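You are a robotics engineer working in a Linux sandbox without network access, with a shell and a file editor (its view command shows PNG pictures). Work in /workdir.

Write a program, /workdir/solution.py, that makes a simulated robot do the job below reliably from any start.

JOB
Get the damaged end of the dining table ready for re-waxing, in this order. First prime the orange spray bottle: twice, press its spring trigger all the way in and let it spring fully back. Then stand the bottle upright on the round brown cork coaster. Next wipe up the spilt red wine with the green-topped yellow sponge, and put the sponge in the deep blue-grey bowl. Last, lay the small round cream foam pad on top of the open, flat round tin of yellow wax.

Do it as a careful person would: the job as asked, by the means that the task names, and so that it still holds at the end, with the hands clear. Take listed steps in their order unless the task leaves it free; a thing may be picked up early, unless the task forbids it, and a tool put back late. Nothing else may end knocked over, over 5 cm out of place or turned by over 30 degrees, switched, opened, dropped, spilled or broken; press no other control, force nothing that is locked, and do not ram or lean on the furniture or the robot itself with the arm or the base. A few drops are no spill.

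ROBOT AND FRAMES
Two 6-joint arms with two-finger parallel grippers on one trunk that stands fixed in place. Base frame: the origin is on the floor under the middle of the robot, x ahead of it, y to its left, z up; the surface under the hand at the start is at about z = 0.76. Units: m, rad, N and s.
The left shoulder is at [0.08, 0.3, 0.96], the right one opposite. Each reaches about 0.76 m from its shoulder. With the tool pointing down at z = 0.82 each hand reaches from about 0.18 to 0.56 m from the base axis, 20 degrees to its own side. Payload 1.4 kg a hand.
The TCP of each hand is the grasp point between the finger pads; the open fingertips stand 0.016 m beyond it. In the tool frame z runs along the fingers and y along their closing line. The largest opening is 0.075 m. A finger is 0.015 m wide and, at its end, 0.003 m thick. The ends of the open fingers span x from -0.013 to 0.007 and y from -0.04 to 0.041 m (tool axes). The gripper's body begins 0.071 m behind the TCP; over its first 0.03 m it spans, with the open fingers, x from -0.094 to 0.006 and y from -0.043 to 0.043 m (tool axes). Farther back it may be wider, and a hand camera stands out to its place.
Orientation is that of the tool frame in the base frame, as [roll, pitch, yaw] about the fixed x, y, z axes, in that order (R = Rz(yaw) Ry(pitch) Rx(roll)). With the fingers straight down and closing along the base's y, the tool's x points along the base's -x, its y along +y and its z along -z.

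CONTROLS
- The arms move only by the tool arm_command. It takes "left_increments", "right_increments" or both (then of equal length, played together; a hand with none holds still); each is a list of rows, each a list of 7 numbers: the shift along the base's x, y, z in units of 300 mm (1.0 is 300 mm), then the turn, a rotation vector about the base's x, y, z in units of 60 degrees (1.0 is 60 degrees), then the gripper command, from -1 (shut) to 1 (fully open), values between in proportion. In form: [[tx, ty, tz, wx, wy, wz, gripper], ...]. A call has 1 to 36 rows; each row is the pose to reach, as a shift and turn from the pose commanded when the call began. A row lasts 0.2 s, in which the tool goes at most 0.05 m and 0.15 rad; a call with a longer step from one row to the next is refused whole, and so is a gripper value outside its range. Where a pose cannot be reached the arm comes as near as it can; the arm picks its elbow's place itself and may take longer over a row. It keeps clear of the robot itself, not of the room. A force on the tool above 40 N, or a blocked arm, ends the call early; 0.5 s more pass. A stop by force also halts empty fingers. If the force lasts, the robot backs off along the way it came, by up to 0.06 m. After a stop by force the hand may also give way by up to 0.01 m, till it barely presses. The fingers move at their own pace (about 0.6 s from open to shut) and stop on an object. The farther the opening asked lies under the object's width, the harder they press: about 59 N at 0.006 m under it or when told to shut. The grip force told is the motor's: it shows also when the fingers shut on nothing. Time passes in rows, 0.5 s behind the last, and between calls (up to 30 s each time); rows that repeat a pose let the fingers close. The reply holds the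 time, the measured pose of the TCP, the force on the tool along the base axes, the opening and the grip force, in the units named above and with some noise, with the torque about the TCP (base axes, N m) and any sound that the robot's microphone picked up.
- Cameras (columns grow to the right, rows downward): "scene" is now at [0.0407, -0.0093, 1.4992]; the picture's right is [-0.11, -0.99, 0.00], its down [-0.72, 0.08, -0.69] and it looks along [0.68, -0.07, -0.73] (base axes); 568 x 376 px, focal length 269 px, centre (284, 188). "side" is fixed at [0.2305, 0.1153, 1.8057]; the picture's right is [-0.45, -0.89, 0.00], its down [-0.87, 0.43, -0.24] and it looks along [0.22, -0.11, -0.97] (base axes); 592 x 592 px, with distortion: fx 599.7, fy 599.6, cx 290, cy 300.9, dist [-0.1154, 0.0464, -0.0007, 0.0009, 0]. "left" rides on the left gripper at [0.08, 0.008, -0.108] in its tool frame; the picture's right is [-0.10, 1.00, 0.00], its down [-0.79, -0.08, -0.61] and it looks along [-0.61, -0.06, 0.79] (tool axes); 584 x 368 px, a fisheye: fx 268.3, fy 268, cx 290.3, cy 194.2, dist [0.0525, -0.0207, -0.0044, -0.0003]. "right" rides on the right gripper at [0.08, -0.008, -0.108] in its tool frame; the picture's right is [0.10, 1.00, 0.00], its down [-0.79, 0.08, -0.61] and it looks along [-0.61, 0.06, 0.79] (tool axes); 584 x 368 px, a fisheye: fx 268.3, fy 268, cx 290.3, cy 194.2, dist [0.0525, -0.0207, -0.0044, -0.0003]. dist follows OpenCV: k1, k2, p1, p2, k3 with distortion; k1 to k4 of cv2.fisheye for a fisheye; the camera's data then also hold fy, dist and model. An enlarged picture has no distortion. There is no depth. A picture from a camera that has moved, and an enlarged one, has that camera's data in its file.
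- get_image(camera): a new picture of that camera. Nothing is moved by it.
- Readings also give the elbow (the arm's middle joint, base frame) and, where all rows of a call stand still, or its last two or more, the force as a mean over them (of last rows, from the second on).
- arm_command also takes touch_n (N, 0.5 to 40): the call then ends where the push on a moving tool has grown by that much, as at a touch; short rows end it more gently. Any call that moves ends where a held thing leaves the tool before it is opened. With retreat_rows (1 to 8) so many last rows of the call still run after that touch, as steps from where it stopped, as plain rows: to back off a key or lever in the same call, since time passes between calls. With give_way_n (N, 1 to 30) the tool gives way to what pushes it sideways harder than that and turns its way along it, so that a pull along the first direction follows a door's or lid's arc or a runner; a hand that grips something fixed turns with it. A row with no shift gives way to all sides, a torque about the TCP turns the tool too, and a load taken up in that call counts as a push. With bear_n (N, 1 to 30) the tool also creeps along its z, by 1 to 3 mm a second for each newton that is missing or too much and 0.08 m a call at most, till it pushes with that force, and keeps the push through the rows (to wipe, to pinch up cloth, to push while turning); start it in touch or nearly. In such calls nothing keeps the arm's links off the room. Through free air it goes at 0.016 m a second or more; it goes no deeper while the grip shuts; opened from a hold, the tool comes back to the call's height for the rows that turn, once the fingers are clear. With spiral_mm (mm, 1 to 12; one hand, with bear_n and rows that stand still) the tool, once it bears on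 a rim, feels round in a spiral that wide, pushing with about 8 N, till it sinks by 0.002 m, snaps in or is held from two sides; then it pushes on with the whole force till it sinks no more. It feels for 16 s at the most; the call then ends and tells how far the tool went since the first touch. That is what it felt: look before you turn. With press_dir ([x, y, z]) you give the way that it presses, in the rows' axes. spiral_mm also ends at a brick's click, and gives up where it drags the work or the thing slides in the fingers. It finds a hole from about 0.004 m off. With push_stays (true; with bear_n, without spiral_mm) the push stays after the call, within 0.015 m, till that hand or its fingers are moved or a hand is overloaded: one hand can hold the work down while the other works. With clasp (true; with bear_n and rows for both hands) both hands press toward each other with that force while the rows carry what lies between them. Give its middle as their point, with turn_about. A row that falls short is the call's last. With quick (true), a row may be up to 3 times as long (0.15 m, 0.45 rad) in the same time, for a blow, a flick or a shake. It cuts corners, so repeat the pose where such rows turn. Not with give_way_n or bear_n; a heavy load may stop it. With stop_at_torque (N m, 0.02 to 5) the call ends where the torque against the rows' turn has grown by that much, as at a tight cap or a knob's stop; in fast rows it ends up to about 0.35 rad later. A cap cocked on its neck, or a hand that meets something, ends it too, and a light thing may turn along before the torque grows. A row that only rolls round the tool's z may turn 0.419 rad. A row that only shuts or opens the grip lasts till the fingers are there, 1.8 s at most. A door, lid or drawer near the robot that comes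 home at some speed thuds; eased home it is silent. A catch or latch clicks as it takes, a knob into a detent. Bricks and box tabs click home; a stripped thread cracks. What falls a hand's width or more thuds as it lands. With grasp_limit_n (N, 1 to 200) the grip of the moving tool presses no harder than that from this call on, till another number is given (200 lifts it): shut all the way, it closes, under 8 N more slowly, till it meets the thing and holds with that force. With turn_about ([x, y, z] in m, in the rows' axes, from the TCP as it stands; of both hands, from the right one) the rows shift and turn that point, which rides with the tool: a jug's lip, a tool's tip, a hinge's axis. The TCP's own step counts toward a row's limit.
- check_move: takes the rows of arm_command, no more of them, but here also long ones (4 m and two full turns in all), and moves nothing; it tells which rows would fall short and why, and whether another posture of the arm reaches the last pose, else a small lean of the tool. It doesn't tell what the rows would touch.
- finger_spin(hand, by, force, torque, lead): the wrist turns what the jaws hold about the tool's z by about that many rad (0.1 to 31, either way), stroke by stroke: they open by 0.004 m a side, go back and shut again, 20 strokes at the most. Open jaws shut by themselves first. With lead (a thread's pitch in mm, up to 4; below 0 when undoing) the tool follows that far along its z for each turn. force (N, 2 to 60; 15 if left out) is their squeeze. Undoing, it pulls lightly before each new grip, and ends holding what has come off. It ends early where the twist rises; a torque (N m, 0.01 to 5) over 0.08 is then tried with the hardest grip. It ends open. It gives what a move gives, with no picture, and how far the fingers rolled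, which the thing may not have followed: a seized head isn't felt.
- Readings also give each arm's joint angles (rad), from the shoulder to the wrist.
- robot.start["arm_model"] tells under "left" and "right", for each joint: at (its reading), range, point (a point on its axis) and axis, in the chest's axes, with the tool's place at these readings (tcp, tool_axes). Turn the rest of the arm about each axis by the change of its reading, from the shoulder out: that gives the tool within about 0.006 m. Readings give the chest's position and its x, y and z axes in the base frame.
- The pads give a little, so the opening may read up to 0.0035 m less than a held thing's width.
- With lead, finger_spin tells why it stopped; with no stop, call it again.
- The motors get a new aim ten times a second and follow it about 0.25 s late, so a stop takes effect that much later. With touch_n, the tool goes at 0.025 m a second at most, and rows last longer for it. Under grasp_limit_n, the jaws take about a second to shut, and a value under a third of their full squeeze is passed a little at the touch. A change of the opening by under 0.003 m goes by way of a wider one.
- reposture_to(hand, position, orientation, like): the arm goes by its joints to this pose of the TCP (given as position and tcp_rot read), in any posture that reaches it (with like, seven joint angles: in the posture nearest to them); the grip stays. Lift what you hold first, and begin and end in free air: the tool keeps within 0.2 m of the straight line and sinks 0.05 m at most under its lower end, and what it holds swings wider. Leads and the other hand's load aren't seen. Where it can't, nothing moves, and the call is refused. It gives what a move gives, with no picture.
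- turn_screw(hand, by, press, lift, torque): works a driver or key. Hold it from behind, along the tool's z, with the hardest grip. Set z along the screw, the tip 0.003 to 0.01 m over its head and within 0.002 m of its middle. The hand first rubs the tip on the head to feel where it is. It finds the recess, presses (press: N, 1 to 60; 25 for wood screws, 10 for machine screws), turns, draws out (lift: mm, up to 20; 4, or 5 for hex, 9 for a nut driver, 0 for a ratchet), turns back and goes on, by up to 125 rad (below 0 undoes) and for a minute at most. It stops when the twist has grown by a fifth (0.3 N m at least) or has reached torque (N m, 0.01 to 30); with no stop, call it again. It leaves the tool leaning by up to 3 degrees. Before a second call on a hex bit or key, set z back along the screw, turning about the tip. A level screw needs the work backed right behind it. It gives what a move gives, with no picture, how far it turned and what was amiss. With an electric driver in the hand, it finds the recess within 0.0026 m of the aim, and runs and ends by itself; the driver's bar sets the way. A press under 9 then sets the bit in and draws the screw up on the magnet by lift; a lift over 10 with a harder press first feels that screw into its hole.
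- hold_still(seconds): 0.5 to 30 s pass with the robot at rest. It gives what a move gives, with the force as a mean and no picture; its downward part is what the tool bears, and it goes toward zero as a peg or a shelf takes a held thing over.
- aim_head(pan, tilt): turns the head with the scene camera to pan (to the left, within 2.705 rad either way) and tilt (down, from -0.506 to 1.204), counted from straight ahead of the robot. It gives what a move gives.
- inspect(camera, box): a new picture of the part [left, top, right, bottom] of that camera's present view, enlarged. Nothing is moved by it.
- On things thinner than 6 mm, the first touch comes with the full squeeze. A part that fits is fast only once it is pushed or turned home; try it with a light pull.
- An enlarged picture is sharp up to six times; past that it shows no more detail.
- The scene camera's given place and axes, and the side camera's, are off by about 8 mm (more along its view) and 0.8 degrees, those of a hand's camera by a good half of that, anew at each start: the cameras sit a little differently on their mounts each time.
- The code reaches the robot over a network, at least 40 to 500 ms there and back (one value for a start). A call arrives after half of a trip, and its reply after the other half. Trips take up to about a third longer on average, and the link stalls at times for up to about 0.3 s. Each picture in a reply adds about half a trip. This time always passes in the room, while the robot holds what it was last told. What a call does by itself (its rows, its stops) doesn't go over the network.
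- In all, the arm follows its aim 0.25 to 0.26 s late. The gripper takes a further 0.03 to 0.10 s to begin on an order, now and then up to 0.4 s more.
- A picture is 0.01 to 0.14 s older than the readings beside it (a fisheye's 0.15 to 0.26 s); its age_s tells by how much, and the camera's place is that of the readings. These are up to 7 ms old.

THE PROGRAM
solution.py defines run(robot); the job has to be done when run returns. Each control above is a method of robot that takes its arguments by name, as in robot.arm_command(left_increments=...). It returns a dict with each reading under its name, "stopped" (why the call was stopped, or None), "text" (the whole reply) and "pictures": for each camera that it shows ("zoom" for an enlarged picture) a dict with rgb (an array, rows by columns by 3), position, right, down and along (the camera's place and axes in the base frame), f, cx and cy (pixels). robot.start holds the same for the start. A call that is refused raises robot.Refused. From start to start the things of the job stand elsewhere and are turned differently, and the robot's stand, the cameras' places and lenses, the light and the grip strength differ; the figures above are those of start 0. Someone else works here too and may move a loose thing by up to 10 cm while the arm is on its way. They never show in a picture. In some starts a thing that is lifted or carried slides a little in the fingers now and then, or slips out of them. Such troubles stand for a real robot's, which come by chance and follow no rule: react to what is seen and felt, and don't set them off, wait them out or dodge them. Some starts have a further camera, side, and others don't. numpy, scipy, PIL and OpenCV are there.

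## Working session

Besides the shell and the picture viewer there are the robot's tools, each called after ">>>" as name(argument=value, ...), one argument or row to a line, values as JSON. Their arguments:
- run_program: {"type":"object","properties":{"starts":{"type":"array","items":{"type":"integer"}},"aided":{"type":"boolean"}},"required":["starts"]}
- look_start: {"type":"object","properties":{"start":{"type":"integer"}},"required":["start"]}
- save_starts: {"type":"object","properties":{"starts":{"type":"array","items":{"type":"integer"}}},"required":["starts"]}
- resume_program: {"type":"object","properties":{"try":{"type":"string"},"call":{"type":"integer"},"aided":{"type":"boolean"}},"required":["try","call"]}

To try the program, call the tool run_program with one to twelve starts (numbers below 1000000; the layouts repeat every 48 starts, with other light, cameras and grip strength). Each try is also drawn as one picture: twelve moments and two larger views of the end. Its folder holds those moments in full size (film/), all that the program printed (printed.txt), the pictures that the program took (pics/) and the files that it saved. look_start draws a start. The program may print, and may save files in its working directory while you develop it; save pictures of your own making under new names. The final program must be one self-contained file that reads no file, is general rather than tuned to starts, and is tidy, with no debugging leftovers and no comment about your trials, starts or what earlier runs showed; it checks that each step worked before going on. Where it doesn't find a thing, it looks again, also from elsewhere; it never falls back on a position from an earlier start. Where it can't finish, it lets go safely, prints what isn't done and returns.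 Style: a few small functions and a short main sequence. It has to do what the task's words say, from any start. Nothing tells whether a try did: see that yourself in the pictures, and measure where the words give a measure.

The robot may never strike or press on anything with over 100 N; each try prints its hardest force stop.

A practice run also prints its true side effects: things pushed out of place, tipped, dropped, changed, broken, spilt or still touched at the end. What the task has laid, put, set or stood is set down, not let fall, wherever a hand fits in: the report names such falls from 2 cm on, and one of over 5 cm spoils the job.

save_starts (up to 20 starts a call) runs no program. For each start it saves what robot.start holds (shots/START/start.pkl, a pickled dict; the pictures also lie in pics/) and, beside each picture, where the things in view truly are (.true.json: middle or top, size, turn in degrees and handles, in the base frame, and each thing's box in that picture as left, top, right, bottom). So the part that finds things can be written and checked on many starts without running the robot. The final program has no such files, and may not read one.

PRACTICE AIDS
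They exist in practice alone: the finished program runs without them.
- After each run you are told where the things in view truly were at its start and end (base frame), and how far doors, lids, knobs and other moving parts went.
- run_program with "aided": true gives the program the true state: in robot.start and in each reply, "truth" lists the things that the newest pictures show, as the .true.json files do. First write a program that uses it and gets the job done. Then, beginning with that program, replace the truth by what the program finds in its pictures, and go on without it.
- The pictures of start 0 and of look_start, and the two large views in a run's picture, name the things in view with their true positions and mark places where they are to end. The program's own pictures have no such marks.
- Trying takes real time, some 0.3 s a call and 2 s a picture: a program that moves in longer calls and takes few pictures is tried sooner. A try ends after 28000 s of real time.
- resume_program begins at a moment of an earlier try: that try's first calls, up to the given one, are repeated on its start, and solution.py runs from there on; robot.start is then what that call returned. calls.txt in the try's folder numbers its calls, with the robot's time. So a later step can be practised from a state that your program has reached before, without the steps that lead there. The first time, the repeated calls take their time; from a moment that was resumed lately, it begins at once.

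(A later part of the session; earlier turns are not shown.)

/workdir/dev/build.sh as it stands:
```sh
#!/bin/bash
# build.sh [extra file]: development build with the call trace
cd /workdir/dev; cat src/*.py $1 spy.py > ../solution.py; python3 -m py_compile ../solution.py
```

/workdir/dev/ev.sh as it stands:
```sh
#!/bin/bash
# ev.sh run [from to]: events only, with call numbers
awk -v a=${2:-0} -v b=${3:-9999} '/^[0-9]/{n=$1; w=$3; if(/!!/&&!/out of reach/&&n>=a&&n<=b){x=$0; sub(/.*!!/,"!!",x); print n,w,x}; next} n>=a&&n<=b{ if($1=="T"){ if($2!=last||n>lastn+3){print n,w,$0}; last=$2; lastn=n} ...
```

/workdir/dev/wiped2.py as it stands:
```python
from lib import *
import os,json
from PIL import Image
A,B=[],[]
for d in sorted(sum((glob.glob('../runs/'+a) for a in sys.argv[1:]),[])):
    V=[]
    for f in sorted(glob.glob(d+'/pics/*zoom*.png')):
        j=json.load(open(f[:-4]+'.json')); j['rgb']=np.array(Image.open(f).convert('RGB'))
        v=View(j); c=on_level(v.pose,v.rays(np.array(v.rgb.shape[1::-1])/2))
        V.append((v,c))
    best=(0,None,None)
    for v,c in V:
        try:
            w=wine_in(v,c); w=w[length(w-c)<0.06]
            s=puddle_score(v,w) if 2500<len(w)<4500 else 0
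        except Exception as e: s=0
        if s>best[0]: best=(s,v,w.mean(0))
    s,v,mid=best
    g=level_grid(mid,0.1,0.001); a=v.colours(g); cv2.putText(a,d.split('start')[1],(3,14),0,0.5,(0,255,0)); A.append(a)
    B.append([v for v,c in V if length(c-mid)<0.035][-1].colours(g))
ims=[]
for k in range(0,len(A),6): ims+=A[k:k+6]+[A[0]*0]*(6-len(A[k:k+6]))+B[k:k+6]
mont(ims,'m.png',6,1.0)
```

View /workdir/dev/m.png

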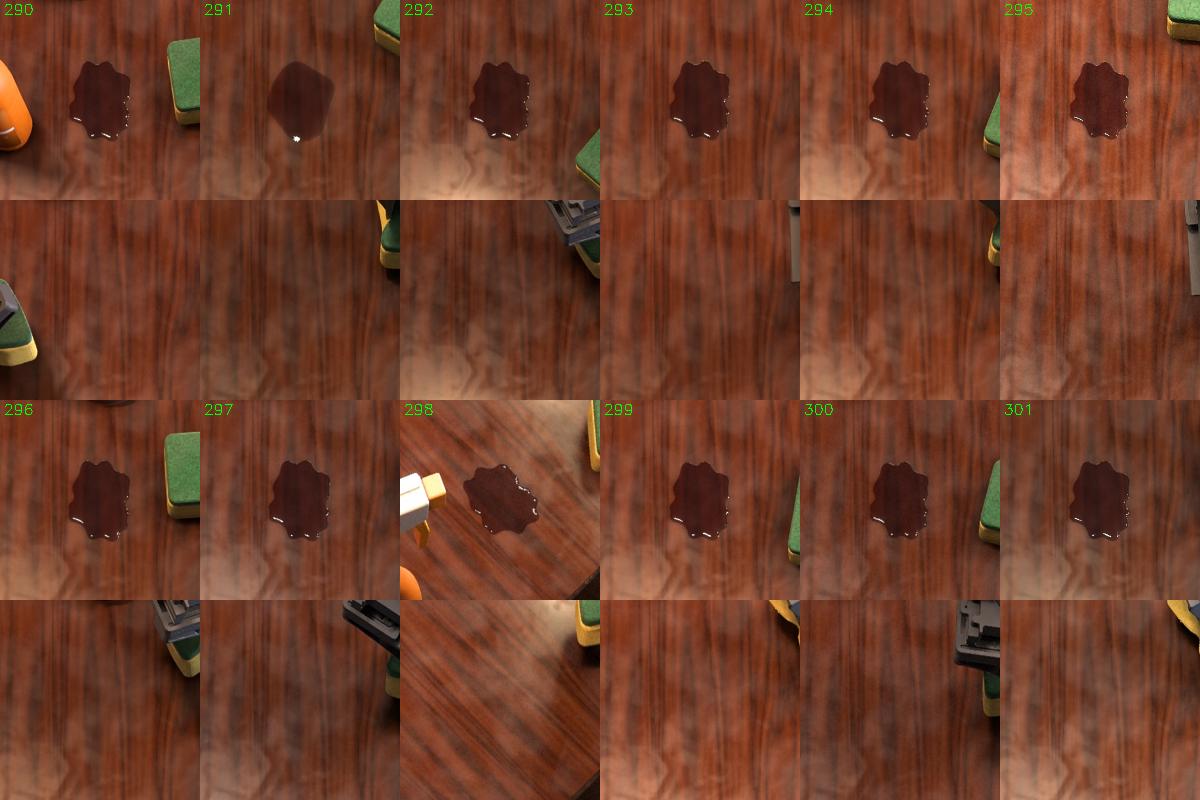

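>>> run_program(
  starts=[302,303,304,305,306,307,308,309,310,311,312,313],
)

```text
start 302: the program ran to its end; ended at 493 s after 239 calls; force stops 0; side effects: none; picture: runs/039_start302/film.png
truly, at the start (base frame, m): small spray bottle trigger middle [0.517, 0.143, 0.94], turned to -0.0 degrees (shut 0.0, open 20.0); small spray bottle middle [0.518, 0.174, 0.872], turned 89.0 degrees; coaster top [0.684, 0.27, 0.766], turned 7.0 degrees; sponge middle [0.477, -0.115, 0.776]; slop bowl middle [0.476, -0.269, 0.803], turned 94.0 degrees; round foam wax pad middle [0.672, -0.132, 0.772]; furniture wax tin middle [0.667, 0.024, 0.771], turned -87.0 degrees; wax tin lid middle [0.48, -0.42, 0.764], turned 180.0 degrees; pepper mill middle [0.645, -0.22, 0.85], turned -180.0 degrees; butter dish lid middle [0.665, -0.4, 0.796], turned -90.0 degrees; butter dish middle [0.665, -0.4, 0.768], turned -90.0 degrees; coaster middle [0.684, 0.27, 0.763], turned 7.0 degrees; salt shaker middle [0.705, -0.24, 0.804], turned -180.0 degrees; remote off button middle [0.8, -0.358, 0.77], slid to -0.0 (shut 0.0, open 0.002); remote dim button middle [0.8, -0.381, 0.77], slid to -0.0 (shut 0.0, open 0.002); candle remote middle [0.8, -0.38, 0.764], turned -180.0 degrees
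truly, at the end (base frame, m): small spray bottle trigger middle [0.715, 0.267, 0.946], turned to -0.0 degrees (shut 0.0, open 20.0); small spray bottle middle [0.685, 0.267, 0.878], turned 180.0 degrees; coaster top [0.684, 0.27, 0.766], turned 6.0 degrees; sponge middle [0.481, -0.269, 0.797]; slop bowl middle [0.476, -0.269, 0.803], turned 94.0 degrees; round foam wax pad middle [0.673, 0.028, 0.792]; furniture wax tin middle [0.667, 0.024, 0.771], turned -87.0 degrees
truly, parts that move: small spray bottle trigger turns from 0 (shut) to 20 (open) degrees: -0 at the start, -0 to 20 on the way, -0 at the end; remote off button slides from 0 (shut) to 2 (open) mm: -0 at the start, -0 to -0 on the way, -0 at the end; remote dim button slides from 0 (shut) to 2 (open) mm: -0 at the start, -0 to -0 on the way, -0 at the end
The job is done.

start 303: the program ran to its end; ended at 351 s after 222 calls; force stops 0; side effects: none; picture: runs/039_start303/film.png
truly, at the start (base frame, m): small spray bottle trigger middle [0.396, 0.113, 0.94], turned to -0.0 degrees (shut 0.0, open 20.0); small spray bottle middle [0.366, 0.121, 0.872], turned 165.0 degrees; coaster top [0.543, 0.145, 0.766], turned -9.0 degrees; sponge middle [0.43, -0.13, 0.776]; slop bowl middle [0.34, -0.284, 0.803], turned 152.0 degrees; round foam wax pad middle [0.54, -0.147, 0.772]; furniture wax tin middle [0.586, -0.033, 0.771], turned 99.0 degrees; pepper mill middle [0.545, -0.27, 0.85], turned -180.0 degrees; wax tin lid middle [0.38, -0.47, 0.764], turned 180.0 degrees; salt shaker middle [0.605, -0.29, 0.804], turned -180.0 degrees; butter dish lid middle [0.565, -0.45, 0.796], turned -90.0 degrees; coaster middle [0.543, 0.145, 0.763], turned -9.0 degrees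; butter dish middle [0.565, -0.45, 0.768], turned -90.0 degrees; soup spoon middle [0.69, -0.19, 0.769], turned -88.0 degrees; remote off button middle [0.7, -0.408, 0.77], slid to -0.0 (shut 0.0, open 0.002); remote dim button middle [0.7, -0.431, 0.77], slid to -0.0 (shut 0.0, open 0.002)
truly, at the end (base frame, m): small spray bottle middle [0.55, 0.142, 0.878], turned 167.0 degrees; coaster top [0.543, 0.145, 0.766], turned -9.0 degrees; sponge middle [0.34, -0.282, 0.796]; slop bowl middle [0.34, -0.284, 0.803], turned 152.0 degrees; round foam wax pad middle [0.59, -0.029, 0.792]; furniture wax tin middle [0.586, -0.033, 0.771], turned 99.0 degrees
truly, parts that move: small spray bottle trigger turns from 0 (shut) to 20 (open) degrees: -0 at the start, -0 to 20 on the way, -0 at the end; remote off button slides from 0 (shut) to 2 (open) mm: -0 at the start, -0 to -0 on the way, -0 at the end; remote dim button slides from 0 (shut) to 2 (open) mm: -0 at the start, -0 to -0 on the way, -0 at the end; remote on button slides from 0 (shut) to 2 (open) mm: -0 at the start, -0 to -0 on the way, -0 at the end
The job is done.

start 304: the program ran to its end; ended at 441 s after 235 calls; force stops 0; side effects: none; picture: runs/039_start304/film.png
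truly, at the start (base frame, m): small spray bottle trigger middle [0.425, 0.182, 0.94], turned to -0.0 degrees (shut 0.0, open 20.0); small spray bottle middle [0.396, 0.192, 0.872], turned 160.0 degrees; coaster top [0.53, 0.248, 0.766], turned -87.0 degrees; sponge middle [0.478, 0.014, 0.776]; slop bowl middle [0.365, -0.212, 0.803], turned -173.0 degrees; round foam wax pad middle [0.542, -0.095, 0.772]; furniture wax tin middle [0.611, 0.075, 0.771], turned 154.0 degrees; wax tin lid middle [0.38, -0.42, 0.764], turned 180.0 degrees; pepper mill middle [0.545, -0.22, 0.85], turned -180.0 degrees; coaster middle [0.53, 0.248, 0.763], turned -87.0 degrees; butter dish lid middle [0.565, -0.4, 0.796], turned -90.0 degrees; butter dish middle [0.565, -0.4, 0.768], turned -90.0 degrees; salt shaker middle [0.605, -0.24, 0.804], turned -180.0 degrees; candle remote middle [0.7, -0.38, 0.764], turned -180.0 degrees; soup spoon middle [0.69, -0.14, 0.769], turned -88.0 degrees; water jug middle [0.76, 0.26, 0.865], turned 20.0 degrees
truly, at the end (base frame, m): small spray bottle trigger middle [0.559, 0.23, 0.946], turned to -0.0 degrees (shut 0.0, open 20.0); small spray bottle middle [0.532, 0.245, 0.878], turned 152.0 degrees; coaster top [0.53, 0.248, 0.766], turned -87.0 degrees; sponge middle [0.371, -0.204, 0.798]; slop bowl middle [0.365, -0.212, 0.803], turned -173.0 degrees; round foam wax pad middle [0.613, 0.073, 0.792]; furniture wax tin middle [0.611, 0.075, 0.771], turned 154.0 degrees
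truly, parts that move: small spray bottle trigger turns from 0 (shut) to 20 (open) degrees: -0 at the start, -0 to 20 on the way, -0 at the end
The job is done.

start 305: the program ran to its end; ended at 382 s after 235 calls; force stops 0; side effects: none; picture: runs/039_start305/film.png
truly, at the start (base frame, m): small spray bottle trigger middle [0.554, 0.216, 0.94], turned to -0.0 degrees (shut 0.0, open 20.0); small spray bottle middle [0.527, 0.231, 0.872], turned 152.0 degrees; coaster top [0.668, 0.236, 0.766], turned -67.0 degrees; sponge middle [0.524, -0.067, 0.776]; slop bowl middle [0.515, -0.228, 0.803], turned 180.0 degrees; round foam wax pad middle [0.664, -0.056, 0.772]; furniture wax tin middle [0.701, 0.078, 0.771], turned 82.0 degrees; wax tin lid middle [0.48, -0.42, 0.764], turned 180.0 degrees; pepper mill middle [0.645, -0.22, 0.85], turned -180.0 degrees; butter dish lid middle [0.665, -0.4, 0.796], turned -90.0 degrees; butter dish middle [0.665, -0.4, 0.768], turned -90.0 degrees; salt shaker middle [0.705, -0.24, 0.804], turned -180.0 degrees; coaster middle [0.668, 0.236, 0.763], turned -67.0 degrees; candle remote middle [0.8, -0.38, 0.764], turned -180.0 degrees; soup spoon middle [0.79, -0.14, 0.769], turned -88.0 degrees
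truly, at the end (base frame, m): small spray bottle trigger middle [0.702, 0.224, 0.946], turned to -0.0 degrees (shut 0.0, open 20.0); small spray bottle middle [0.672, 0.232, 0.878], turned 166.0 degrees; coaster top [0.668, 0.236, 0.766], turned -67.0 degrees; sponge middle [0.516, -0.229, 0.796]; slop bowl middle [0.515, -0.228, 0.803], turned 180.0 degrees; round foam wax pad middle [0.704, 0.075, 0.792]; furniture wax tin middle [0.701, 0.078, 0.771], turned 82.0 degrees
truly, parts that move: small spray bottle trigger turns from 0 (shut) to 20 (open) degrees: -0 at the start, -0 to 20 on the way, -0 at the end; remote off button slides from 0 (shut) to 2 (open) mm: -0 at the start, -0 to -0 on the way, -0 at the end; remote dim button slides from 0 (shut) to 2 (open) mm: -0 at the start, -0 to -0 on the way, -0 at the end
The job is done.

start 306: the program ran to its end; ended at 372 s after 238 calls; force stops 0; side effects: none; picture: runs/039_start306/film.png
truly, at the start (base frame, m): small spray bottle trigger middle [0.486, 0.21, 0.94], turned to -0.0 degrees (shut 0.0, open 20.0); small spray bottle middle [0.465, 0.233, 0.872], turned 133.0 degrees; coaster top [0.597, 0.196, 0.766], turned 63.0 degrees; sponge middle [0.465, -0.101, 0.776]; slop bowl middle [0.373, -0.244, 0.803], turned -11.0 degrees; round foam wax pad middle [0.599, 0.07, 0.772]; furniture wax tin middle [0.722, 0.028, 0.771], turned -69.0 degrees; wax tin lid middle [0.43, -0.42, 0.764], turned 180.0 degrees; pepper mill middle [0.595, -0.22, 0.85], turned -180.0 degrees; butter dish lid middle [0.615, -0.4, 0.796], turned -90.0 degrees; butter dish middle [0.615, -0.4, 0.768], turned -90.0 degrees; salt shaker middle [0.655, -0.24, 0.804], turned -180.0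 degrees; coaster middle [0.597, 0.196, 0.763], turned 63.0 degrees; remote off button middle [0.75, -0.358, 0.77], slid to -0.0 (shut 0.0, open 0.002); remote dim button middle [0.75, -0.381, 0.77], slid to -0.0 (shut 0.0, open 0.002); candle remote middle [0.75, -0.38, 0.764], turned -180.0 degrees
truly, at the end (base frame, m): small spray bottle trigger middle [0.628, 0.178, 0.946], turned to -0.0 degrees (shut 0.0, open 20.0); small spray bottle middle [0.602, 0.193, 0.878], turned 150.0 degrees; coaster top [0.597, 0.196, 0.766], turned 63.0 degrees; sponge middle [0.376, -0.244, 0.796]; slop bowl middle [0.373, -0.244, 0.803], turned -11.0 degrees; round foam wax pad middle [0.717, 0.031, 0.792]; furniture wax tin middle [0.722, 0.028, 0.771], turned -69.0 degrees
truly, parts that move: small spray bottle trigger turns from 0 (shut) to 20 (open) degrees: -0 at the start, -0 to 20 on the way, -0 at the end; remote off button slides from 0 (shut) to 2 (open) mm: -0 at the start, -0 to -0 on the way, -0 at the end; remote dim button slides from 0 (shut) to 2 (open) mm: -0 at the start, -0 to -0 on the way, -0 at the end; remote on button slides from 0 (shut) to 2 (open) mm: -0 at the start, -0 to -0 on the way, -0 at the end
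The job is done.

start 307: the program ran to its end; ended at 613 s after 301 calls; force stops 0; side effects: none; picture: runs/039_start307/film.png
truly, at the start (base frame, m): small spray bottle trigger middle [0.417, 0.304, 0.94], turned to -0.0 degrees (shut 0.0, open 20.0); small spray bottle middle [0.428, 0.275, 0.872], turned -69.0 degrees; coaster top [0.671, 0.337, 0.766], turned -17.0 degrees; sponge middle [0.401, -0.026, 0.776]; slop bowl middle [0.497, -0.188, 0.803], turned 16.0 degrees; round foam wax pad middle [0.63, -0.034, 0.772]; furniture wax tin middle [0.746, 0.112, 0.771], turned -116.0 degrees; wax tin lid middle [0.48, -0.37, 0.764], turned 180.0 degrees; coaster middle [0.671, 0.337, 0.763], turned -17.0 degrees; pepper mill middle [0.645, -0.17, 0.85], turned -180.0 degrees; butter dish lid middle [0.665, -0.35, 0.796], turned -90.0 degrees; butter dish middle [0.665, -0.35, 0.768], turned -90.0 degrees; salt shaker middle [0.705, -0.19, 0.804], turned -180.0 degrees; water jug middle [0.86, 0.31, 0.865], turned 20.0 degrees; remote off button middle [0.8, -0.308, 0.77], slid to -0.0 (shut 0.0, open 0.002); remote dim button middle [0.8, -0.331, 0.77], slid to -0.0 (shut 0.0, open 0.002)
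truly, at the end (base frame, m): small spray bottle trigger middle [0.624, 0.328, 0.946], turned to -0.0 degrees (shut 0.0, open 20.0); small spray bottle middle [0.655, 0.328, 0.878], turned -1.0 degrees; sponge middle [0.497, -0.187, 0.796]; slop bowl middle [0.497, -0.188, 0.803], turned 16.0 degrees; round foam wax pad middle [0.731, 0.121, 0.793]; furniture wax tin middle [0.746, 0.112, 0.771], turned -116.0 degrees
truly, parts that move: small spray bottle trigger turns from 0 (shut) to 20 (open) degrees: -0 at the start, -0 to 20 on the way, -0 at the end; remote off button slides from 0 (shut) to 2 (open) mm: -0 at the start, -0 to -0 on the way, -0 at the end; remote dim button slides from 0 (shut) to 2 (open) mm: -0 at the start, -0 to -0 on the way, -0 at the end; remote on button slides from 0 (shut) to 2 (open) mm: -0 at the start, -0 to -0 on the way, -0 at the end
Trying to prime the bottle: the trigger did not go all the way in
The job is done.

start 308: the program ran to its end; ended at 437 s after 231 calls; force stops 0; side effects: none; picture: runs/039_start308/film.png
truly, at the start (base frame, m): small spray bottle trigger middle [0.364, 0.22, 0.94], turned to -0.0 degrees (shut 0.0, open 20.0); small spray bottle middle [0.394, 0.211, 0.872], turned -16.0 degrees; coaster top [0.622, 0.279, 0.766], turned 147.0 degrees; sponge middle [0.472, -0.06, 0.776]; slop bowl middle [0.493, -0.229, 0.803], turned -172.0 degrees; round foam wax pad middle [0.667, -0.085, 0.772]; furniture wax tin middle [0.679, 0.042, 0.771], turned -45.0 degrees; wax tin lid middle [0.48, -0.42, 0.764], turned 180.0 degrees; coaster middle [0.622, 0.279, 0.763], turned 147.0 degrees; pepper mill middle [0.645, -0.22, 0.85], turned -180.0 degrees; butter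 dish lid middle [0.665, -0.4, 0.796], turned -90.0 degrees; butter dish middle [0.665, -0.4, 0.768], turned -90.0 degrees; salt shaker middle [0.705, -0.24, 0.804], turned -180.0 degrees; remote off button middle [0.8, -0.358, 0.77], slid to -0.0 (shut 0.0, open 0.002); remote dim button middle [0.8, -0.381, 0.77], slid to -0.0 (shut 0.0, open 0.002); candle remote middle [0.8, -0.38, 0.764], turned -180.0 degrees
truly, at the end (base frame, m): small spray bottle trigger middle [0.584, 0.29, 0.946], turned to -0.0 degrees (shut 0.0, open 20.0); small spray bottle middle [0.613, 0.282, 0.878], turned -15.0 degrees; coaster top [0.622, 0.279, 0.766], turned 147.0 degrees; sponge middle [0.494, -0.229, 0.796]; slop bowl middle [0.493, -0.229, 0.803], turned -172.0 degrees; round foam wax pad middle [0.676, 0.045, 0.792]; furniture wax tin middle [0.679, 0.042, 0.771], turned -45.0 degrees
truly, parts that move: small spray bottle trigger turns from 0 (shut) to 20 (open) degrees: -0 at the start, -0 to 20 on the way, -0 at the end; remote off button slides from 0 (shut) to 2 (open) mm: -0 at the start, -0 to -0 on the way, -0 at the end; remote dim button slides from 0 (shut) to 2 (open) mm: -0 at the start, -0 to -0 on the way, -0 at the end
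The job is done.

start 309: the program ran to its end; ended at 372 s after 229 calls; force stops 0; side effects: none; picture: runs/039_start309/film.png
truly, at the start (base frame, m): small spray bottle trigger middle [0.402, 0.25, 0.94], turned to -0.0 degrees (shut 0.0, open 20.0); small spray bottle middle [0.422, 0.227, 0.872], turned -48.0 degrees; coaster top [0.594, 0.25, 0.766], turned -145.0 degrees; sponge middle [0.352, -0.035, 0.776]; slop bowl middle [0.364, -0.217, 0.803], turned -175.0 degrees; round foam wax pad middle [0.603, 0.042, 0.772]; furniture wax tin middle [0.722, 0.093, 0.771], turned 171.0 degrees; wax tin lid middle [0.43, -0.37, 0.764], turned 180.0 degrees; coaster middle [0.594, 0.25, 0.763], turned -145.0 degrees; butter dish lid middle [0.615, -0.35, 0.796], turned -90.0 degrees; pepper mill middle [0.595, -0.17, 0.85], turned -180.0 degrees; butter dish middle [0.615, -0.35, 0.768], turned -90.0 degrees; salt shaker middle [0.655, -0.19, 0.804], turned -180.0 degrees; water jug middle [0.81, 0.31, 0.865], turned 20.0 degrees; remote off button middle [0.75, -0.308, 0.77], slid to -0.0 (shut 0.0, open 0.002); remote dim button middle [0.75, -0.331, 0.77], slid to -0.0 (shut 0.0, open 0.002)
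truly, at the end (base frame, m): small spray bottle trigger middle [0.554, 0.272, 0.946], turned to -0.0 degrees (shut 0.0, open 20.0); small spray bottle middle [0.577, 0.251, 0.878], turned -42.0 degrees; coaster top [0.594, 0.25, 0.766], turned -145.0 degrees; sponge middle [0.365, -0.216, 0.796]; slop bowl middle [0.364, -0.217, 0.803], turned -175.0 degrees; round foam wax pad middle [0.71, 0.099, 0.793]; furniture wax tin middle [0.722, 0.093, 0.771], turned 171.0 degrees
truly, parts that move: small spray bottle trigger turns from 0 (shut) to 20 (open) degrees: -0 at the start, -0 to 20 on the way, -0 at the end; remote off button slides from 0 (shut) to 2 (open) mm: -0 at the start, -0 to -0 on the way, -0 at the end; remote dim button slides from 0 (shut) to 2 (open) mm: -0 at the start, -0 to -0 on the way, -0 at the end; remote on button slides from 0 (shut) to 2 (open) mm: -0 at the start, -0 to -0 on the way, -0 at the end
The job is done.

start 310: the program ran to its end; ended at 448 s after 288 calls; force stops 0; side effects: none; picture: runs/039_start310/film.png
truly, at the start (base frame, m): small spray bottle trigger middle [0.273, 0.138, 0.94], turned to -0.0 degrees (shut 0.0, open 20.0); small spray bottle middle [0.253, 0.115, 0.872], turned -131.0 degrees; coaster top [0.441, 0.266, 0.766], turned -35.0 degrees; sponge middle [0.485, -0.066, 0.776]; slop bowl middle [0.588, -0.189, 0.803], turned 62.0 degrees; round foam wax pad middle [0.664, 0.084, 0.772]; furniture wax tin middle [0.653, 0.261, 0.771], turned -115.0 degrees; coaster middle [0.441, 0.266, 0.763], turned -35.0 degrees; water jug middle [0.53, 0.474, 0.865], turned 65.0 degrees; wax tin lid middle [0.742, -0.276, 0.764], turned -135.0 degrees; soup bowl middle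 [0.757, 0.474, 0.783], turned -95.0 degrees; pepper mill middle [0.718, -0.018, 0.85], turned -135.0 degrees; soup spoon middle [0.764, 0.141, 0.769], turned -43.0 degrees
truly, at the end (base frame, m): small spray bottle trigger middle [0.449, 0.294, 0.946], turned to -0.0 degrees (shut 0.0, open 20.0); small spray bottle middle [0.433, 0.268, 0.878], turned -121.0 degrees; coaster top [0.441, 0.266, 0.766], turned -35.0 degrees; sponge middle [0.59, -0.191, 0.796]; slop bowl middle [0.588, -0.189, 0.803], turned 62.0 degrees; round foam wax pad middle [0.658, 0.263, 0.792]; furniture wax tin middle [0.653, 0.261, 0.771], turned -115.0 degrees
truly, parts that move: small spray bottle trigger turns from 0 (shut) to 20 (open) degrees: -0 at the start, -0 to 20 on the way, -0 at the end; remote dim button slides from 0 (shut) to 2 (open) mm: -0 at the start, -0 to -0 on the way, -0 at the end
Trying to stand the bottle on the coaster: the bottle has been moved
Trying to stand the bottle on the coaster: the bottle has been moved
Trying to stand the bottle on the coaster: the bottle has been moved
The job is done.

start 311: the program ran to its end; ended at 425 s after 227 calls; force stops 0; side effects: none; picture: runs/039_start311/film.png
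truly, at the start (base frame, m): small spray bottle trigger middle [0.533, 0.182, 0.94], turned to -0.0 degrees (shut 0.0, open 20.0); small spray bottle middle [0.503, 0.173, 0.872], turned -164.0 degrees; coaster top [0.66, 0.267, 0.766], turned -107.0 degrees; sponge middle [0.431, -0.074, 0.776]; slop bowl middle [0.506, -0.278, 0.803], turned 0.0 degrees; round foam wax pad middle [0.696, -0.088, 0.772]; furniture wax tin middle [0.64, 0.036, 0.771], turned -103.0 degrees; wax tin lid middle [0.48, -0.42, 0.764], turned 180.0 degrees; pepper mill middle [0.645, -0.22, 0.85], turned -180.0 degrees; coaster middle [0.66, 0.267, 0.763], turned -107.0 degrees; butter dish lid middle [0.665, -0.4, 0.796], turned -90.0 degrees; butter dish middle [0.665, -0.4, 0.768], turned -90.0 degrees; salt shaker middle [0.705, -0.24, 0.804], turned -180.0 degrees; candle remote middle [0.8, -0.38, 0.764], turned -180.0 degrees; soup spoon middle [0.79, -0.14, 0.769], turned -88.0 degrees
truly, at the end (base frame, m): small spray bottle trigger middle [0.701, 0.276, 0.946], turned to -0.0 degrees (shut 0.0, open 20.0); small spray bottle middle [0.672, 0.268, 0.878], turned -164.0 degrees; coaster top [0.66, 0.267, 0.766], turned -107.0 degrees; sponge middle [0.503, -0.278, 0.796]; slop bowl middle [0.506, -0.278, 0.803], turned -1.0 degrees; round foam wax pad middle [0.64, 0.04, 0.792]; furniture wax tin middle [0.64, 0.036, 0.771], turned -103.0 degrees
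truly, parts that move: small spray bottle trigger turns from 0 (shut) to 20 (open) degrees: -0 at the start, -0 to 20 on the way, -0 at the end; remote off button slides from 0 (shut) to 2 (open) mm: -0 at the start, -0 to -0 on the way, -0 at the end; remote dim button slides from 0 (shut) to 2 (open) mm: -0 at the start, -0 to -0 on the way, -0 at the end
The job is done.

start 312: the program ran to its end; ended at 604 s after 340 calls; force stops 0; side effects: none; picture: runs/039_start312/film.png
truly, at the start (base frame, m): small spray bottle trigger middle [0.368, 0.199, 0.94], turned to -0.0 degrees (shut 0.0, open 20.0); small spray bottle middle [0.38, 0.227, 0.872], turned 67.0 degrees; coaster top [0.526, 0.249, 0.766], turned -160.0 degrees; sponge middle [0.307, -0.034, 0.776]; slop bowl middle [0.368, -0.167, 0.803], turned -86.0 degrees; round foam wax pad middle [0.558, -0.064, 0.772]; furniture wax tin middle [0.716, 0.081, 0.771], turned -19.0 degrees; coaster middle [0.526, 0.249, 0.763], turned -160.0 degrees; wax tin lid middle [0.38, -0.37, 0.764], turned 180.0 degrees; butter dish lid middle [0.565, -0.35, 0.796], turned -90.0 degrees; pepper mill middle [0.545, -0.17, 0.85], turned -180.0 degrees; butter dish middle [0.565, -0.35, 0.768], turned -90.0 degrees; salt shaker middle [0.605, -0.19, 0.804], turned -180.0 degrees; water jug middle [0.76, 0.31, 0.865], turned 20.0 degrees; remote off button middle [0.7, -0.308, 0.77], slid to -0.0 (shut 0.0, open 0.002); remote dim button middle [0.7, -0.331, 0.77], slid to -0.0 (shut 0.0, open 0.002)
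truly, at the end (base frame, m): small spray bottle trigger middle [0.539, 0.205, 0.946], turned to -0.0 degrees (shut 0.0, open 20.0); small spray bottle middle [0.525, 0.232, 0.878], turned 118.0 degrees; coaster top [0.526, 0.249, 0.766], turned -160.0 degrees; sponge middle [0.373, -0.166, 0.797]; slop bowl middle [0.368, -0.167, 0.803], turned -86.0 degrees; round foam wax pad middle [0.714, 0.086, 0.792]; furniture wax tin middle [0.716, 0.081, 0.771], turned -19.0 degrees
truly, parts that move: small spray bottle trigger turns from 0 (shut) to 20 (open) degrees: -0 at the start, -0 to 20 on the way, -0 at the end; remote off button slides from 0 (shut) to 2 (open) mm: -0 at the start, -0 to -0 on the way, -0 at the end; remote dim button slides from 0 (shut) to 2 (open) mm: -0 at the start, -0 to -0 on the way, -0 at the end; remote on button slides from 0 (shut) to 2 (open) mm: -0 at the start, -0 to -0 on the way, -0 at the end
Trying to wipe up the wine: no hand reaches the sponge and where it must go
Trying to wipe up the wine: no hand reaches the sponge and where it must go
Trying to wipe up the wine: no hand reaches the sponge and where it must go
The job is done.

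start 313: the program ran to its end; ended at 420 s after 266 calls; force stops 0; side effects: none; picture: runs/039_start313/film.png
truly, at the start (base frame, m): small spray bottle trigger middle [0.435, 0.189, 0.94], turned to -0.0 degrees (shut 0.0, open 20.0); small spray bottle middle [0.449, 0.216, 0.872], turned 63.0 degrees; coaster top [0.587, 0.163, 0.766], turned -70.0 degrees; sponge middle [0.432, -0.076, 0.776]; slop bowl middle [0.403, -0.274, 0.803], turned 2.0 degrees; round foam wax pad middle [0.611, -0.133, 0.772]; furniture wax tin middle [0.722, 0.023, 0.771], turned 175.0 degrees; wax tin lid middle [0.43, -0.42, 0.764], turned 180.0 degrees; pepper mill middle [0.595, -0.22, 0.85], turned -180.0 degrees; butter dish lid middle [0.615, -0.4, 0.796], turned -90.0 degrees; butter dish middle [0.615, -0.4, 0.768], turned -90.0 degrees; salt shaker middle [0.655, -0.24, 0.804], turned -180.0 degrees; coaster middle [0.587, 0.163, 0.763], turned -70.0 degrees; remote off button middle [0.75, -0.358, 0.77], slid to -0.0 (shut 0.0, open 0.002); remote dim button middle [0.75, -0.381, 0.77], slid to -0.0 (shut 0.0, open 0.002); candle remote middle [0.75, -0.38, 0.764], turned -180.0 degrees
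truly, at the end (base frame, m): small spray bottle trigger middle [0.543, 0.162, 0.946], turned to -0.0 degrees (shut 0.0, open 20.0); small spray bottle middle [0.574, 0.16, 0.878], turned -3.0 degrees; coaster top [0.588, 0.163, 0.766], turned -70.0 degrees; sponge middle [0.406, -0.276, 0.797]; slop bowl middle [0.403, -0.274, 0.803], turned 2.0 degrees; round foam wax pad middle [0.73, 0.024, 0.792]; furniture wax tin middle [0.722, 0.023, 0.771], turned 175.0 degrees
truly, parts that move: small spray bottle trigger turns from 0 (shut) to 20 (open) degrees: -0 at the start, -0 to 20 on the way, -0 at the end; remote off button slides from 0 (shut) to 2 (open) mm: -0 at the start, -0 to -0 on the way, -0 at the end; remote dim button slides from 0 (shut) to 2 (open) mm: -0 at the start, -0 to -0 on the way, -0 at the end
The job is done.
```

```bash
cd /workdir/dev && python3 wiped2.py '039_start*' && ./build.sh
```

```text
(no output)
```

View /workdir/dev/m.png

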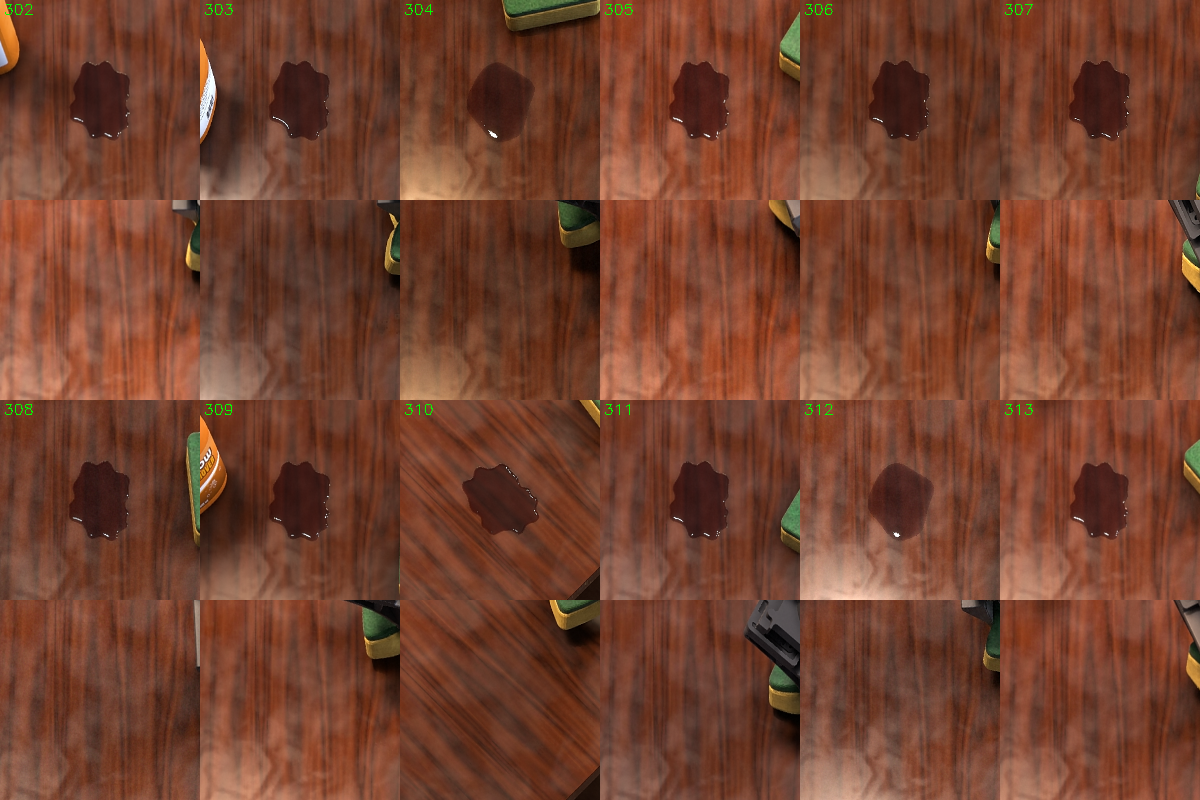

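>>> run_program(
  starts=[307,310,312,294],
  aided=true,
)

```text
start 307: the program ran to its end; ended at 647 s after 335 calls; force stops 0; side effects: none; picture: runs/040_start307/film.png
truly, at the start (base frame, m): small spray bottle trigger middle [0.417, 0.304, 0.94], turned to -0.0 degrees (shut 0.0, open 20.0); small spray bottle middle [0.428, 0.275, 0.872], turned -69.0 degrees; coaster top [0.671, 0.337, 0.766], turned -17.0 degrees; sponge middle [0.401, -0.026, 0.776]; slop bowl middle [0.497, -0.188, 0.803], turned 16.0 degrees; round foam wax pad middle [0.63, -0.034, 0.772]; furniture wax tin middle [0.746, 0.112, 0.771], turned -116.0 degrees; wax tin lid middle [0.48, -0.37, 0.764], turned 180.0 degrees; coaster middle [0.671, 0.337, 0.763], turned -17.0 degrees; pepper mill middle [0.645, -0.17, 0.85], turned -180.0 degrees; butter dish lid middle [0.665, -0.35, 0.796], turned -90.0 degrees; butter dish middle [0.665, -0.35, 0.768], turned -90.0 degrees; salt shaker middle [0.705, -0.19, 0.804], turned -180.0 degrees; water jug middle [0.86, 0.31, 0.865], turned 20.0 degrees; remote off button middle [0.8, -0.308, 0.77], slid to -0.0 (shut 0.0, open 0.002); remote dim button middle [0.8, -0.331, 0.77], slid to -0.0 (shut 0.0, open 0.002)
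truly, at the end (base frame, m): small spray bottle trigger middle [0.653, 0.297, 0.946], turned to -0.0 degrees (shut 0.0, open 20.0); small spray bottle middle [0.673, 0.319, 0.878], turned 47.0 degrees; coaster top [0.672, 0.337, 0.766], turned -17.0 degrees; sponge middle [0.497, -0.186, 0.796]; slop bowl middle [0.497, -0.188, 0.803], turned 16.0 degrees; round foam wax pad middle [0.732, 0.121, 0.793]; furniture wax tin middle [0.746, 0.112, 0.771], turned -116.0 degrees
truly, parts that move: small spray bottle trigger turns from 0 (shut) to 20 (open) degrees: -0 at the start, -0 to 20 on the way, -0 at the end; remote off button slides from 0 (shut) to 2 (open) mm: -0 at the start, -0 to -0 on the way, -0 at the end; remote dim button slides from 0 (shut) to 2 (open) mm: -0 at the start, -0 to -0 on the way, -0 at the end; remote on button slides from 0 (shut) to 2 (open) mm: -0 at the start, -0 to -0 on the way, -0 at the end
Trying to stand the bottle on the coaster: the bottle did not come to rest in the middle of the coaster
Trying to stand the bottle on the coaster: the bottle did not come to rest in the middle of the coaster
The job is done.

start 310: the program ran to its end; ended at 457 s after 295 calls; force stops 0; side effects: none; picture: runs/040_start310/film.png
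truly, at the start (base frame, m): small spray bottle trigger middle [0.273, 0.138, 0.94], turned to -0.0 degrees (shut 0.0, open 20.0); small spray bottle middle [0.253, 0.115, 0.872], turned -131.0 degrees; coaster top [0.441, 0.266, 0.766], turned -35.0 degrees; sponge middle [0.485, -0.066, 0.776]; slop bowl middle [0.588, -0.189, 0.803], turned 62.0 degrees; round foam wax pad middle [0.664, 0.084, 0.772]; furniture wax tin middle [0.653, 0.261, 0.771], turned -115.0 degrees; coaster middle [0.441, 0.266, 0.763], turned -35.0 degrees; water jug middle [0.53, 0.474, 0.865], turned 65.0 degrees; wax tin lid middle [0.742, -0.276, 0.764], turned -135.0 degrees; soup bowl middle [0.757, 0.474, 0.783], turned -95.0 degrees; pepper mill middle [0.718, -0.018, 0.85], turned -135.0 degrees; soup spoon middle [0.764, 0.141, 0.769], turned -43.0 degrees
truly, at the end (base frame, m): small spray bottle trigger middle [0.452, 0.295, 0.946], turned to -0.0 degrees (shut 0.0, open 20.0); small spray bottle middle [0.435, 0.269, 0.878], turned -122.0 degrees; coaster top [0.441, 0.266, 0.766], turned -35.0 degrees; sponge middle [0.587, -0.192, 0.796]; slop bowl middle [0.588, -0.189, 0.803], turned 62.0 degrees; round foam wax pad middle [0.658, 0.262, 0.792]; furniture wax tin middle [0.653, 0.261, 0.771], turned -115.0 degrees
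truly, parts that move: small spray bottle trigger turns from 0 (shut) to 20 (open) degrees: -0 at the start, -0 to 20 on the way, -0 at the end; remote dim button slides from 0 (shut) to 2 (open) mm: -0 at the start, -0 to -0 on the way, -0 at the end
Trying to stand the bottle on the coaster: the bottle has been moved
Trying to stand the bottle on the coaster: the bottle has been moved
Trying to stand the bottle on the coaster: the bottle has been moved
The job is done.

start 312: the program ran to its end; ended at 569 s after 336 calls; force stops 0; side effects: none; picture: runs/040_start312/film.png
truly, at the start (base frame, m): small spray bottle trigger middle [0.368, 0.199, 0.94], turned to -0.0 degrees (shut 0.0, open 20.0); small spray bottle middle [0.38, 0.227, 0.872], turned 67.0 degrees; coaster top [0.526, 0.249, 0.766], turned -160.0 degrees; sponge middle [0.307, -0.034, 0.776]; slop bowl middle [0.368, -0.167, 0.803], turned -86.0 degrees; round foam wax pad middle [0.558, -0.064, 0.772]; furniture wax tin middle [0.716, 0.081, 0.771], turned -19.0 degrees; coaster middle [0.526, 0.249, 0.763], turned -160.0 degrees; wax tin lid middle [0.38, -0.37, 0.764], turned 180.0 degrees; butter dish lid middle [0.565, -0.35, 0.796], turned -90.0 degrees; pepper mill middle [0.545, -0.17, 0.85], turned -180.0 degrees; butter dish middle [0.565, -0.35, 0.768], turned -90.0 degrees; salt shaker middle [0.605, -0.19, 0.804], turned -180.0 degrees; water jug middle [0.76, 0.31, 0.865], turned 20.0 degrees; remote off button middle [0.7, -0.308, 0.77], slid to -0.0 (shut 0.0, open 0.002); remote dim button middle [0.7, -0.331, 0.77], slid to -0.0 (shut 0.0, open 0.002)
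truly, at the end (base frame, m): small spray bottle trigger middle [0.535, 0.204, 0.946], turned to -0.0 degrees (shut 0.0, open 20.0); small spray bottle middle [0.521, 0.231, 0.878], turned 118.0 degrees; coaster top [0.526, 0.249, 0.766], turned -160.0 degrees; sponge middle [0.373, -0.155, 0.799]; slop bowl middle [0.368, -0.167, 0.803], turned -86.0 degrees; round foam wax pad middle [0.722, 0.085, 0.792]; furniture wax tin middle [0.716, 0.081, 0.771], turned -19.0 degrees
truly, parts that move: small spray bottle trigger turns from 0 (shut) to 20 (open) degrees: -0 at the start, -0 to 20 on the way, -0 at the end; remote off button slides from 0 (shut) to 2 (open) mm: -0 at the start, -0 to -0 on the way, -0 at the end; remote dim button slides from 0 (shut) to 2 (open) mm: -0 at the start, -0 to -0 on the way, -0 at the end; remote on button slides from 0 (shut) to 2 (open) mm: -0 at the start, -0 to -0 on the way, -0 at the end
The job is done.

start 294: the program ran to its end; ended at 366 s after 237 calls; force stops 0; side effects: none; picture: runs/040_start294/film.png
truly, at the start (base frame, m): small spray bottle trigger middle [0.395, 0.157, 0.94], turned to -0.0 degrees (shut 0.0, open 20.0); small spray bottle middle [0.426, 0.161, 0.872], turned 7.0 degrees; coaster top [0.581, 0.142, 0.766], turned 53.0 degrees; sponge middle [0.399, -0.066, 0.776]; slop bowl middle [0.412, -0.254, 0.803], turned 164.0 degrees; round foam wax pad middle [0.626, 0.011, 0.772]; furniture wax tin middle [0.748, 0.102, 0.771], turned -23.0 degrees; wax tin lid middle [0.43, -0.42, 0.764], turned 180.0 degrees; pepper mill middle [0.595, -0.22, 0.85], turned -180.0 degrees; butter dish lid middle [0.615, -0.4, 0.796], turned -90.0 degrees; butter dish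 middle [0.615, -0.4, 0.768], turned -90.0 degrees; coaster middle [0.581, 0.142, 0.763], turned 53.0 degrees; salt shaker middle [0.655, -0.24, 0.804], turned -180.0 degrees; remote off button middle [0.75, -0.358, 0.77], slid to -0.0 (shut 0.0, open 0.002); remote dim button middle [0.75, -0.381, 0.77], slid to -0.0 (shut 0.0, open 0.002); candle remote middle [0.75, -0.38, 0.764], turned -180.0 degrees
truly, at the end (base frame, m): small spray bottle trigger middle [0.54, 0.14, 0.946], turned to -0.0 degrees (shut 0.0, open 20.0); small spray bottle middle [0.571, 0.141, 0.878], turned 1.0 degrees; coaster top [0.581, 0.142, 0.766], turned 53.0 degrees; sponge middle [0.414, -0.255, 0.796]; slop bowl middle [0.412, -0.254, 0.803], turned 164.0 degrees; round foam wax pad middle [0.749, 0.1, 0.792]; furniture wax tin middle [0.748, 0.102, 0.771], turned -23.0 degrees
truly, parts that move: small spray bottle trigger turns from 0 (shut) to 20 (open) degrees: -0 at the start, -0 to 20 on the way, -0 at the end; remote off button slides from 0 (shut) to 2 (open) mm: -0 at the start, -0 to -0 on the way, -0 at the end; remote dim button slides from 0 (shut) to 2 (open) mm: -0 at the start, -0 to -0 on the way, -0 at the end; remote on button slides from 0 (shut) to 2 (open) mm: -0 at the start, -0 to -0 on the way, -0 at the end
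The job is done.
```

```bash
cd /workdir/dev && ./ev.sh 040_start307 45 220 | grep -v " T tri\|straddle\|# track"| head -60; echo; ./ev.sh 040_start310 75 135 | head -22; echo; ./ev.sh 040_start312 150 300 | grep -v "# track" | head -40
```

```text
45 # moved bottle [.002 .001 -.001]
59 prime_bottle>press>jaws !! ['heard: click']
59 prime_bottle>press>jaws T bot [.427, .277, .872] -69.0 0
60 # press .052 True
62 prime_bottle>press>jaws T bot [.428, .273, .872] -68.0 0
69 prime_bottle>press>jaws !! ['heard: click']
69 prime_bottle>press>jaws T bot [.427, .275, .872] -68.0 0
70 # press .052 True
72 prime_bottle>press>jaws T bot [.428, .271, .872] -66.0 0
84 # at home bottle .249
87 # direct [3.226 inf]
87 # relay 3.243 [.431 .263 .76]
87 # grip bottle left 87 [[.16 .156 1.826 .843 .828 1.152]]
92 # moved bottle [-. -. .]
99 put_home>pick_up>jaws T bot [.426, .271, .873] -66.0 1
102 # bring 3.478 [[.07 .761 1.01 .499 .053 .045]] [.003 -.004 -.012]
107 # moved coaster [.001 . -.001]
108 hover_home>settle>line T bot [.651, .328, .891] .0 4
124 # at home bottle .016
124 # TROUBLE the bottle did not come to rest in the middle of the coaster
130 # at home bottle .016
133 # direct [3.226 inf]
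133 # relay 3.594 [.573 .191 .76]
133 # grip bottle left 92 [[.041 .658 1.299 .137 .03 .017]]
137 # moved bottle [-.001 -.001 -.]
148 put_home>pick_up>jaws T bot [.671, .323, .879] -1.0 2
152 # bring 3.88 [[-.097 .852 .919 .538 -.732 -.546]] [.01 . -.023]
157 # moved coaster [. . -.]
158 hover_home>settle>line T bot [.667, .325, .909] 44.0 7
171 # at home bottle .022
171 # TROUBLE the bottle did not come to rest in the middle of the coaster
177 # at home bottle .023
180 # direct [3.426 inf]
180 # relay 3.646 [.635 .19 .76]
180 # grip bottle left 102 [[-.181 .792 1.334 -.257 -.938 -.243]]
185 # moved bottle [. . .]
194 put_home>pick_up>jaws T bot [.678, .315, .879] 47.0 3
198 # bring 3.251 [[-.185 .901 1.084 .073 -1.191 -.458]] [.012 .002 -.015]
203 # moved coaster [.001 -. -.]
208 achieve>put_home>set_down T coa [.672, .337, .763] -17.0 0
209 set_down>withdraw>jaws T bot [.674, .32, .879] 47.0 1
214 get_image T coa [.672, .337, .766] -17.0
218 # at home bottle .014

84 # at home bottle .237
87 # direct [4.239 2.23]
87 # grip bottle right 37 [[1.238 .112 2.082 -.059 .361 .22]]
91 # moved bottle [.011 .011 -.]
91 # TROUBLE the bottle has been moved
100 # at home bottle .237
103 # direct [4.242 2.218]
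103 # grip bottle right 37 [[1.238 .111 2.083 -.059 .36 .219]]
107 # moved bottle [.011 .011 -.]
107 # TROUBLE the bottle has been moved
116 # at home bottle .237
119 # direct [4.238 2.231]
119 # grip bottle right 37 [[1.238 .112 2.082 -.059 .361 .22]]
123 # moved bottle [.011 .011 -.]
123 # TROUBLE the bottle has been moved
132 # at home bottle .237
135 # direct [4.24 2.228]
135 # grip bottle right 37 [[1.238 .112 2.081 -.059 .361 .219]]

150 set_down>settle>line T bot [.452, -.004, .883] 92.0 1
159 # direct [1.363 4.995]
159 # grip bottle left 27 [[-.52 .593 1.169 .991 .596 .941]]
164 # moved bottle [-. -. .]
175 put_home>pick_up>line T bot [.449, -.004, .909] 91.0 1
175 # bring 1.503 [[.03 .512 1.27 .981 .602 .958]] [-.003 -.011 .009]
179 # moved coaster [-.001 -.001 .]
180 hover_home>settle>line T bot [.525, .238, .908] 118.0 1
193 # at home bottle .012
196 # spill [.37 .116 .76] 3684 .754
199 # direct [7.908 6.931]
199 # relay 2.74 [.442 .036 .76]
202 # direct [2.783 9.23]
202 # grip sponge left 15 [[-.772 .679 1.724 .551 .208 -.742]]
206 # moved sponge [. . -.001]
215 reach_for>pick_up>jaws T spo [.307, -.036, .777] .794
219 # bring .005 [[-.464 .937 1.252 .824 .249 -.48]] [-.002 -.016 .005]
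227 # wedged False .008
233 # direct [1.094 .885]
233 # grip sponge right 31 [[.746 .937 1.226 .727 .244 .754]]
238 # moved sponge [.001 -.001 -.002]
247 close_in>settle>line T spo [.44, .027, .78] .803
252 # bring .031 [[.961 1.026 1.061 .849 .284 .932]] [-.002 .012 .004]
253 # scrub [.369 .113 .76] [.044 .039 .035] [-.025 -.045 .] [.045 .045 .]
257 # bring .658 [[.703 .782 1.362 .727 .223 .673]] [-.002 .012 .004]
261 # wine left 0 .0
261 # bring 2.142 [[.436 .315 2.205 .303 .145 .412]] [-.002 .012 .004]
262 hover_home>bring>travel T spo [.372, -.17, .906] .943
266 # moved bowl [-. -. -.]
269 hover_home>settle>line T spo [.37, -.171, .906] .944
276 # wedged False .008
284 # in bowl .702
290 # at home pad .216
293 # direct [1.712 17.153]
293 # grip pad left 388 [[-.518 1.102 1.12 .214 .533 .539]]
298 # moved pad [.001 -. -.002]
```

```bash
cd /workdir/dev && awk '$1>=185 && $1<=290 {printf "%s:%s ", $1, substr($4,1,3)}' ../runs/039_start312/calls.txt; echo; ls ../runs/039_start312/pics | grep png | awk -F_ '$1>=185 && $1<=300' | tr '\n' ' '; cat mm.py
```

```text
185:ins 186:aim 187:get 188:ins 189:aim 190:get 191:ins 192:aim 193:get 194:ins 195:aim 196:get 197:ins 198:aim 199:get 200:ins 201:aim 202:get 203:ins 204:aim 205:get 206:ins 207:aim 208:get 209:ins 210:aim 211:get 212:ins 213:aim 214:get 215:ins 216:arm 217:arm 218:get 219:arm 220:arm 221:arm 222:get 223:arm 224:arm 225:arm 226:arm 227:arm 228:arm 229:arm 230:arm 231:arm 232:arm 233:arm 234:arm 235:arm 236:arm 237:arm 238:aim 239:get 240:ins 241:arm 242:arm 243:arm 244:get 245:arm 246:arm 247:get 248:arm 249:arm 250:arm 251:arm 252:arm 253:arm 254:arm 255:arm 256:arm 257:arm 258:arm 259:arm 260:aim 261:get 262:ins 263:arm 264:arm 265:aim 266:get 267:ins 268:arm 269:get 270:arm 271:arm 272:arm 273:arm 274:arm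 275:arm 276:arm 277:arm 278:arm 279:aim 280:get 281:ins 282:aim 283:get 284:ins 285:aim 286:get 287:ins 288:aim 289:get 290:ins 
188_left.png 199_scene.png 200_zoom.png 209_scene.png 210_zoom.png 212_scene.png 213_zoom.png 215_scene.png 216_zoom.png 218_scene.png 219_zoom.png 221_scene.png 222_zoom.png 224_scene.png 225_zoom.png 227_scene.png 228_zoom.png 230_scene.png 231_zoom.png 233_scene.png 234_zoom.png 236_scene.png 237_zoom.png 239_scene.png 240_zoom.png 243_left.png 247_left.png 266_scene.png 267_zoom.png 271_right.png 274_right.png 290_scene.png 291_zoom.png 295_scene.png 296_zoom.png 298_right.png import sys,cv2,numpy as np,glob
d=glob.glob('/workdir/runs/'+sys.argv[1])[0]
ims=[]
for n in sys.argv[2:]:
    f=glob.glob(f'{d}/pics/{int(n):03d}_*.png')[0]
    im=cv2.imread(f); s=min(584/im.shape[1],368/im.shape[0]); im=cv2.resize(im,None,fx=s,fy=s)
    c=np.zeros((368,584,3),np.uint8); c[:im.shape[0],:im.shape[1]]=im[:368,:584]
    cv2.putText(c,f.split('/')[-1],(5,18),0,0.6,(0,255,255),2); ims.append(c)
cols=3 if len(ims)>4 else 2
while len(ims)%cols: ims.append(ims[0]*0)
cv2.imwrite('/workdir/dev/m.png',np.vstack([np.hstack(ims[i:i+cols]) for i in range(0,len(ims),cols)]))
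```

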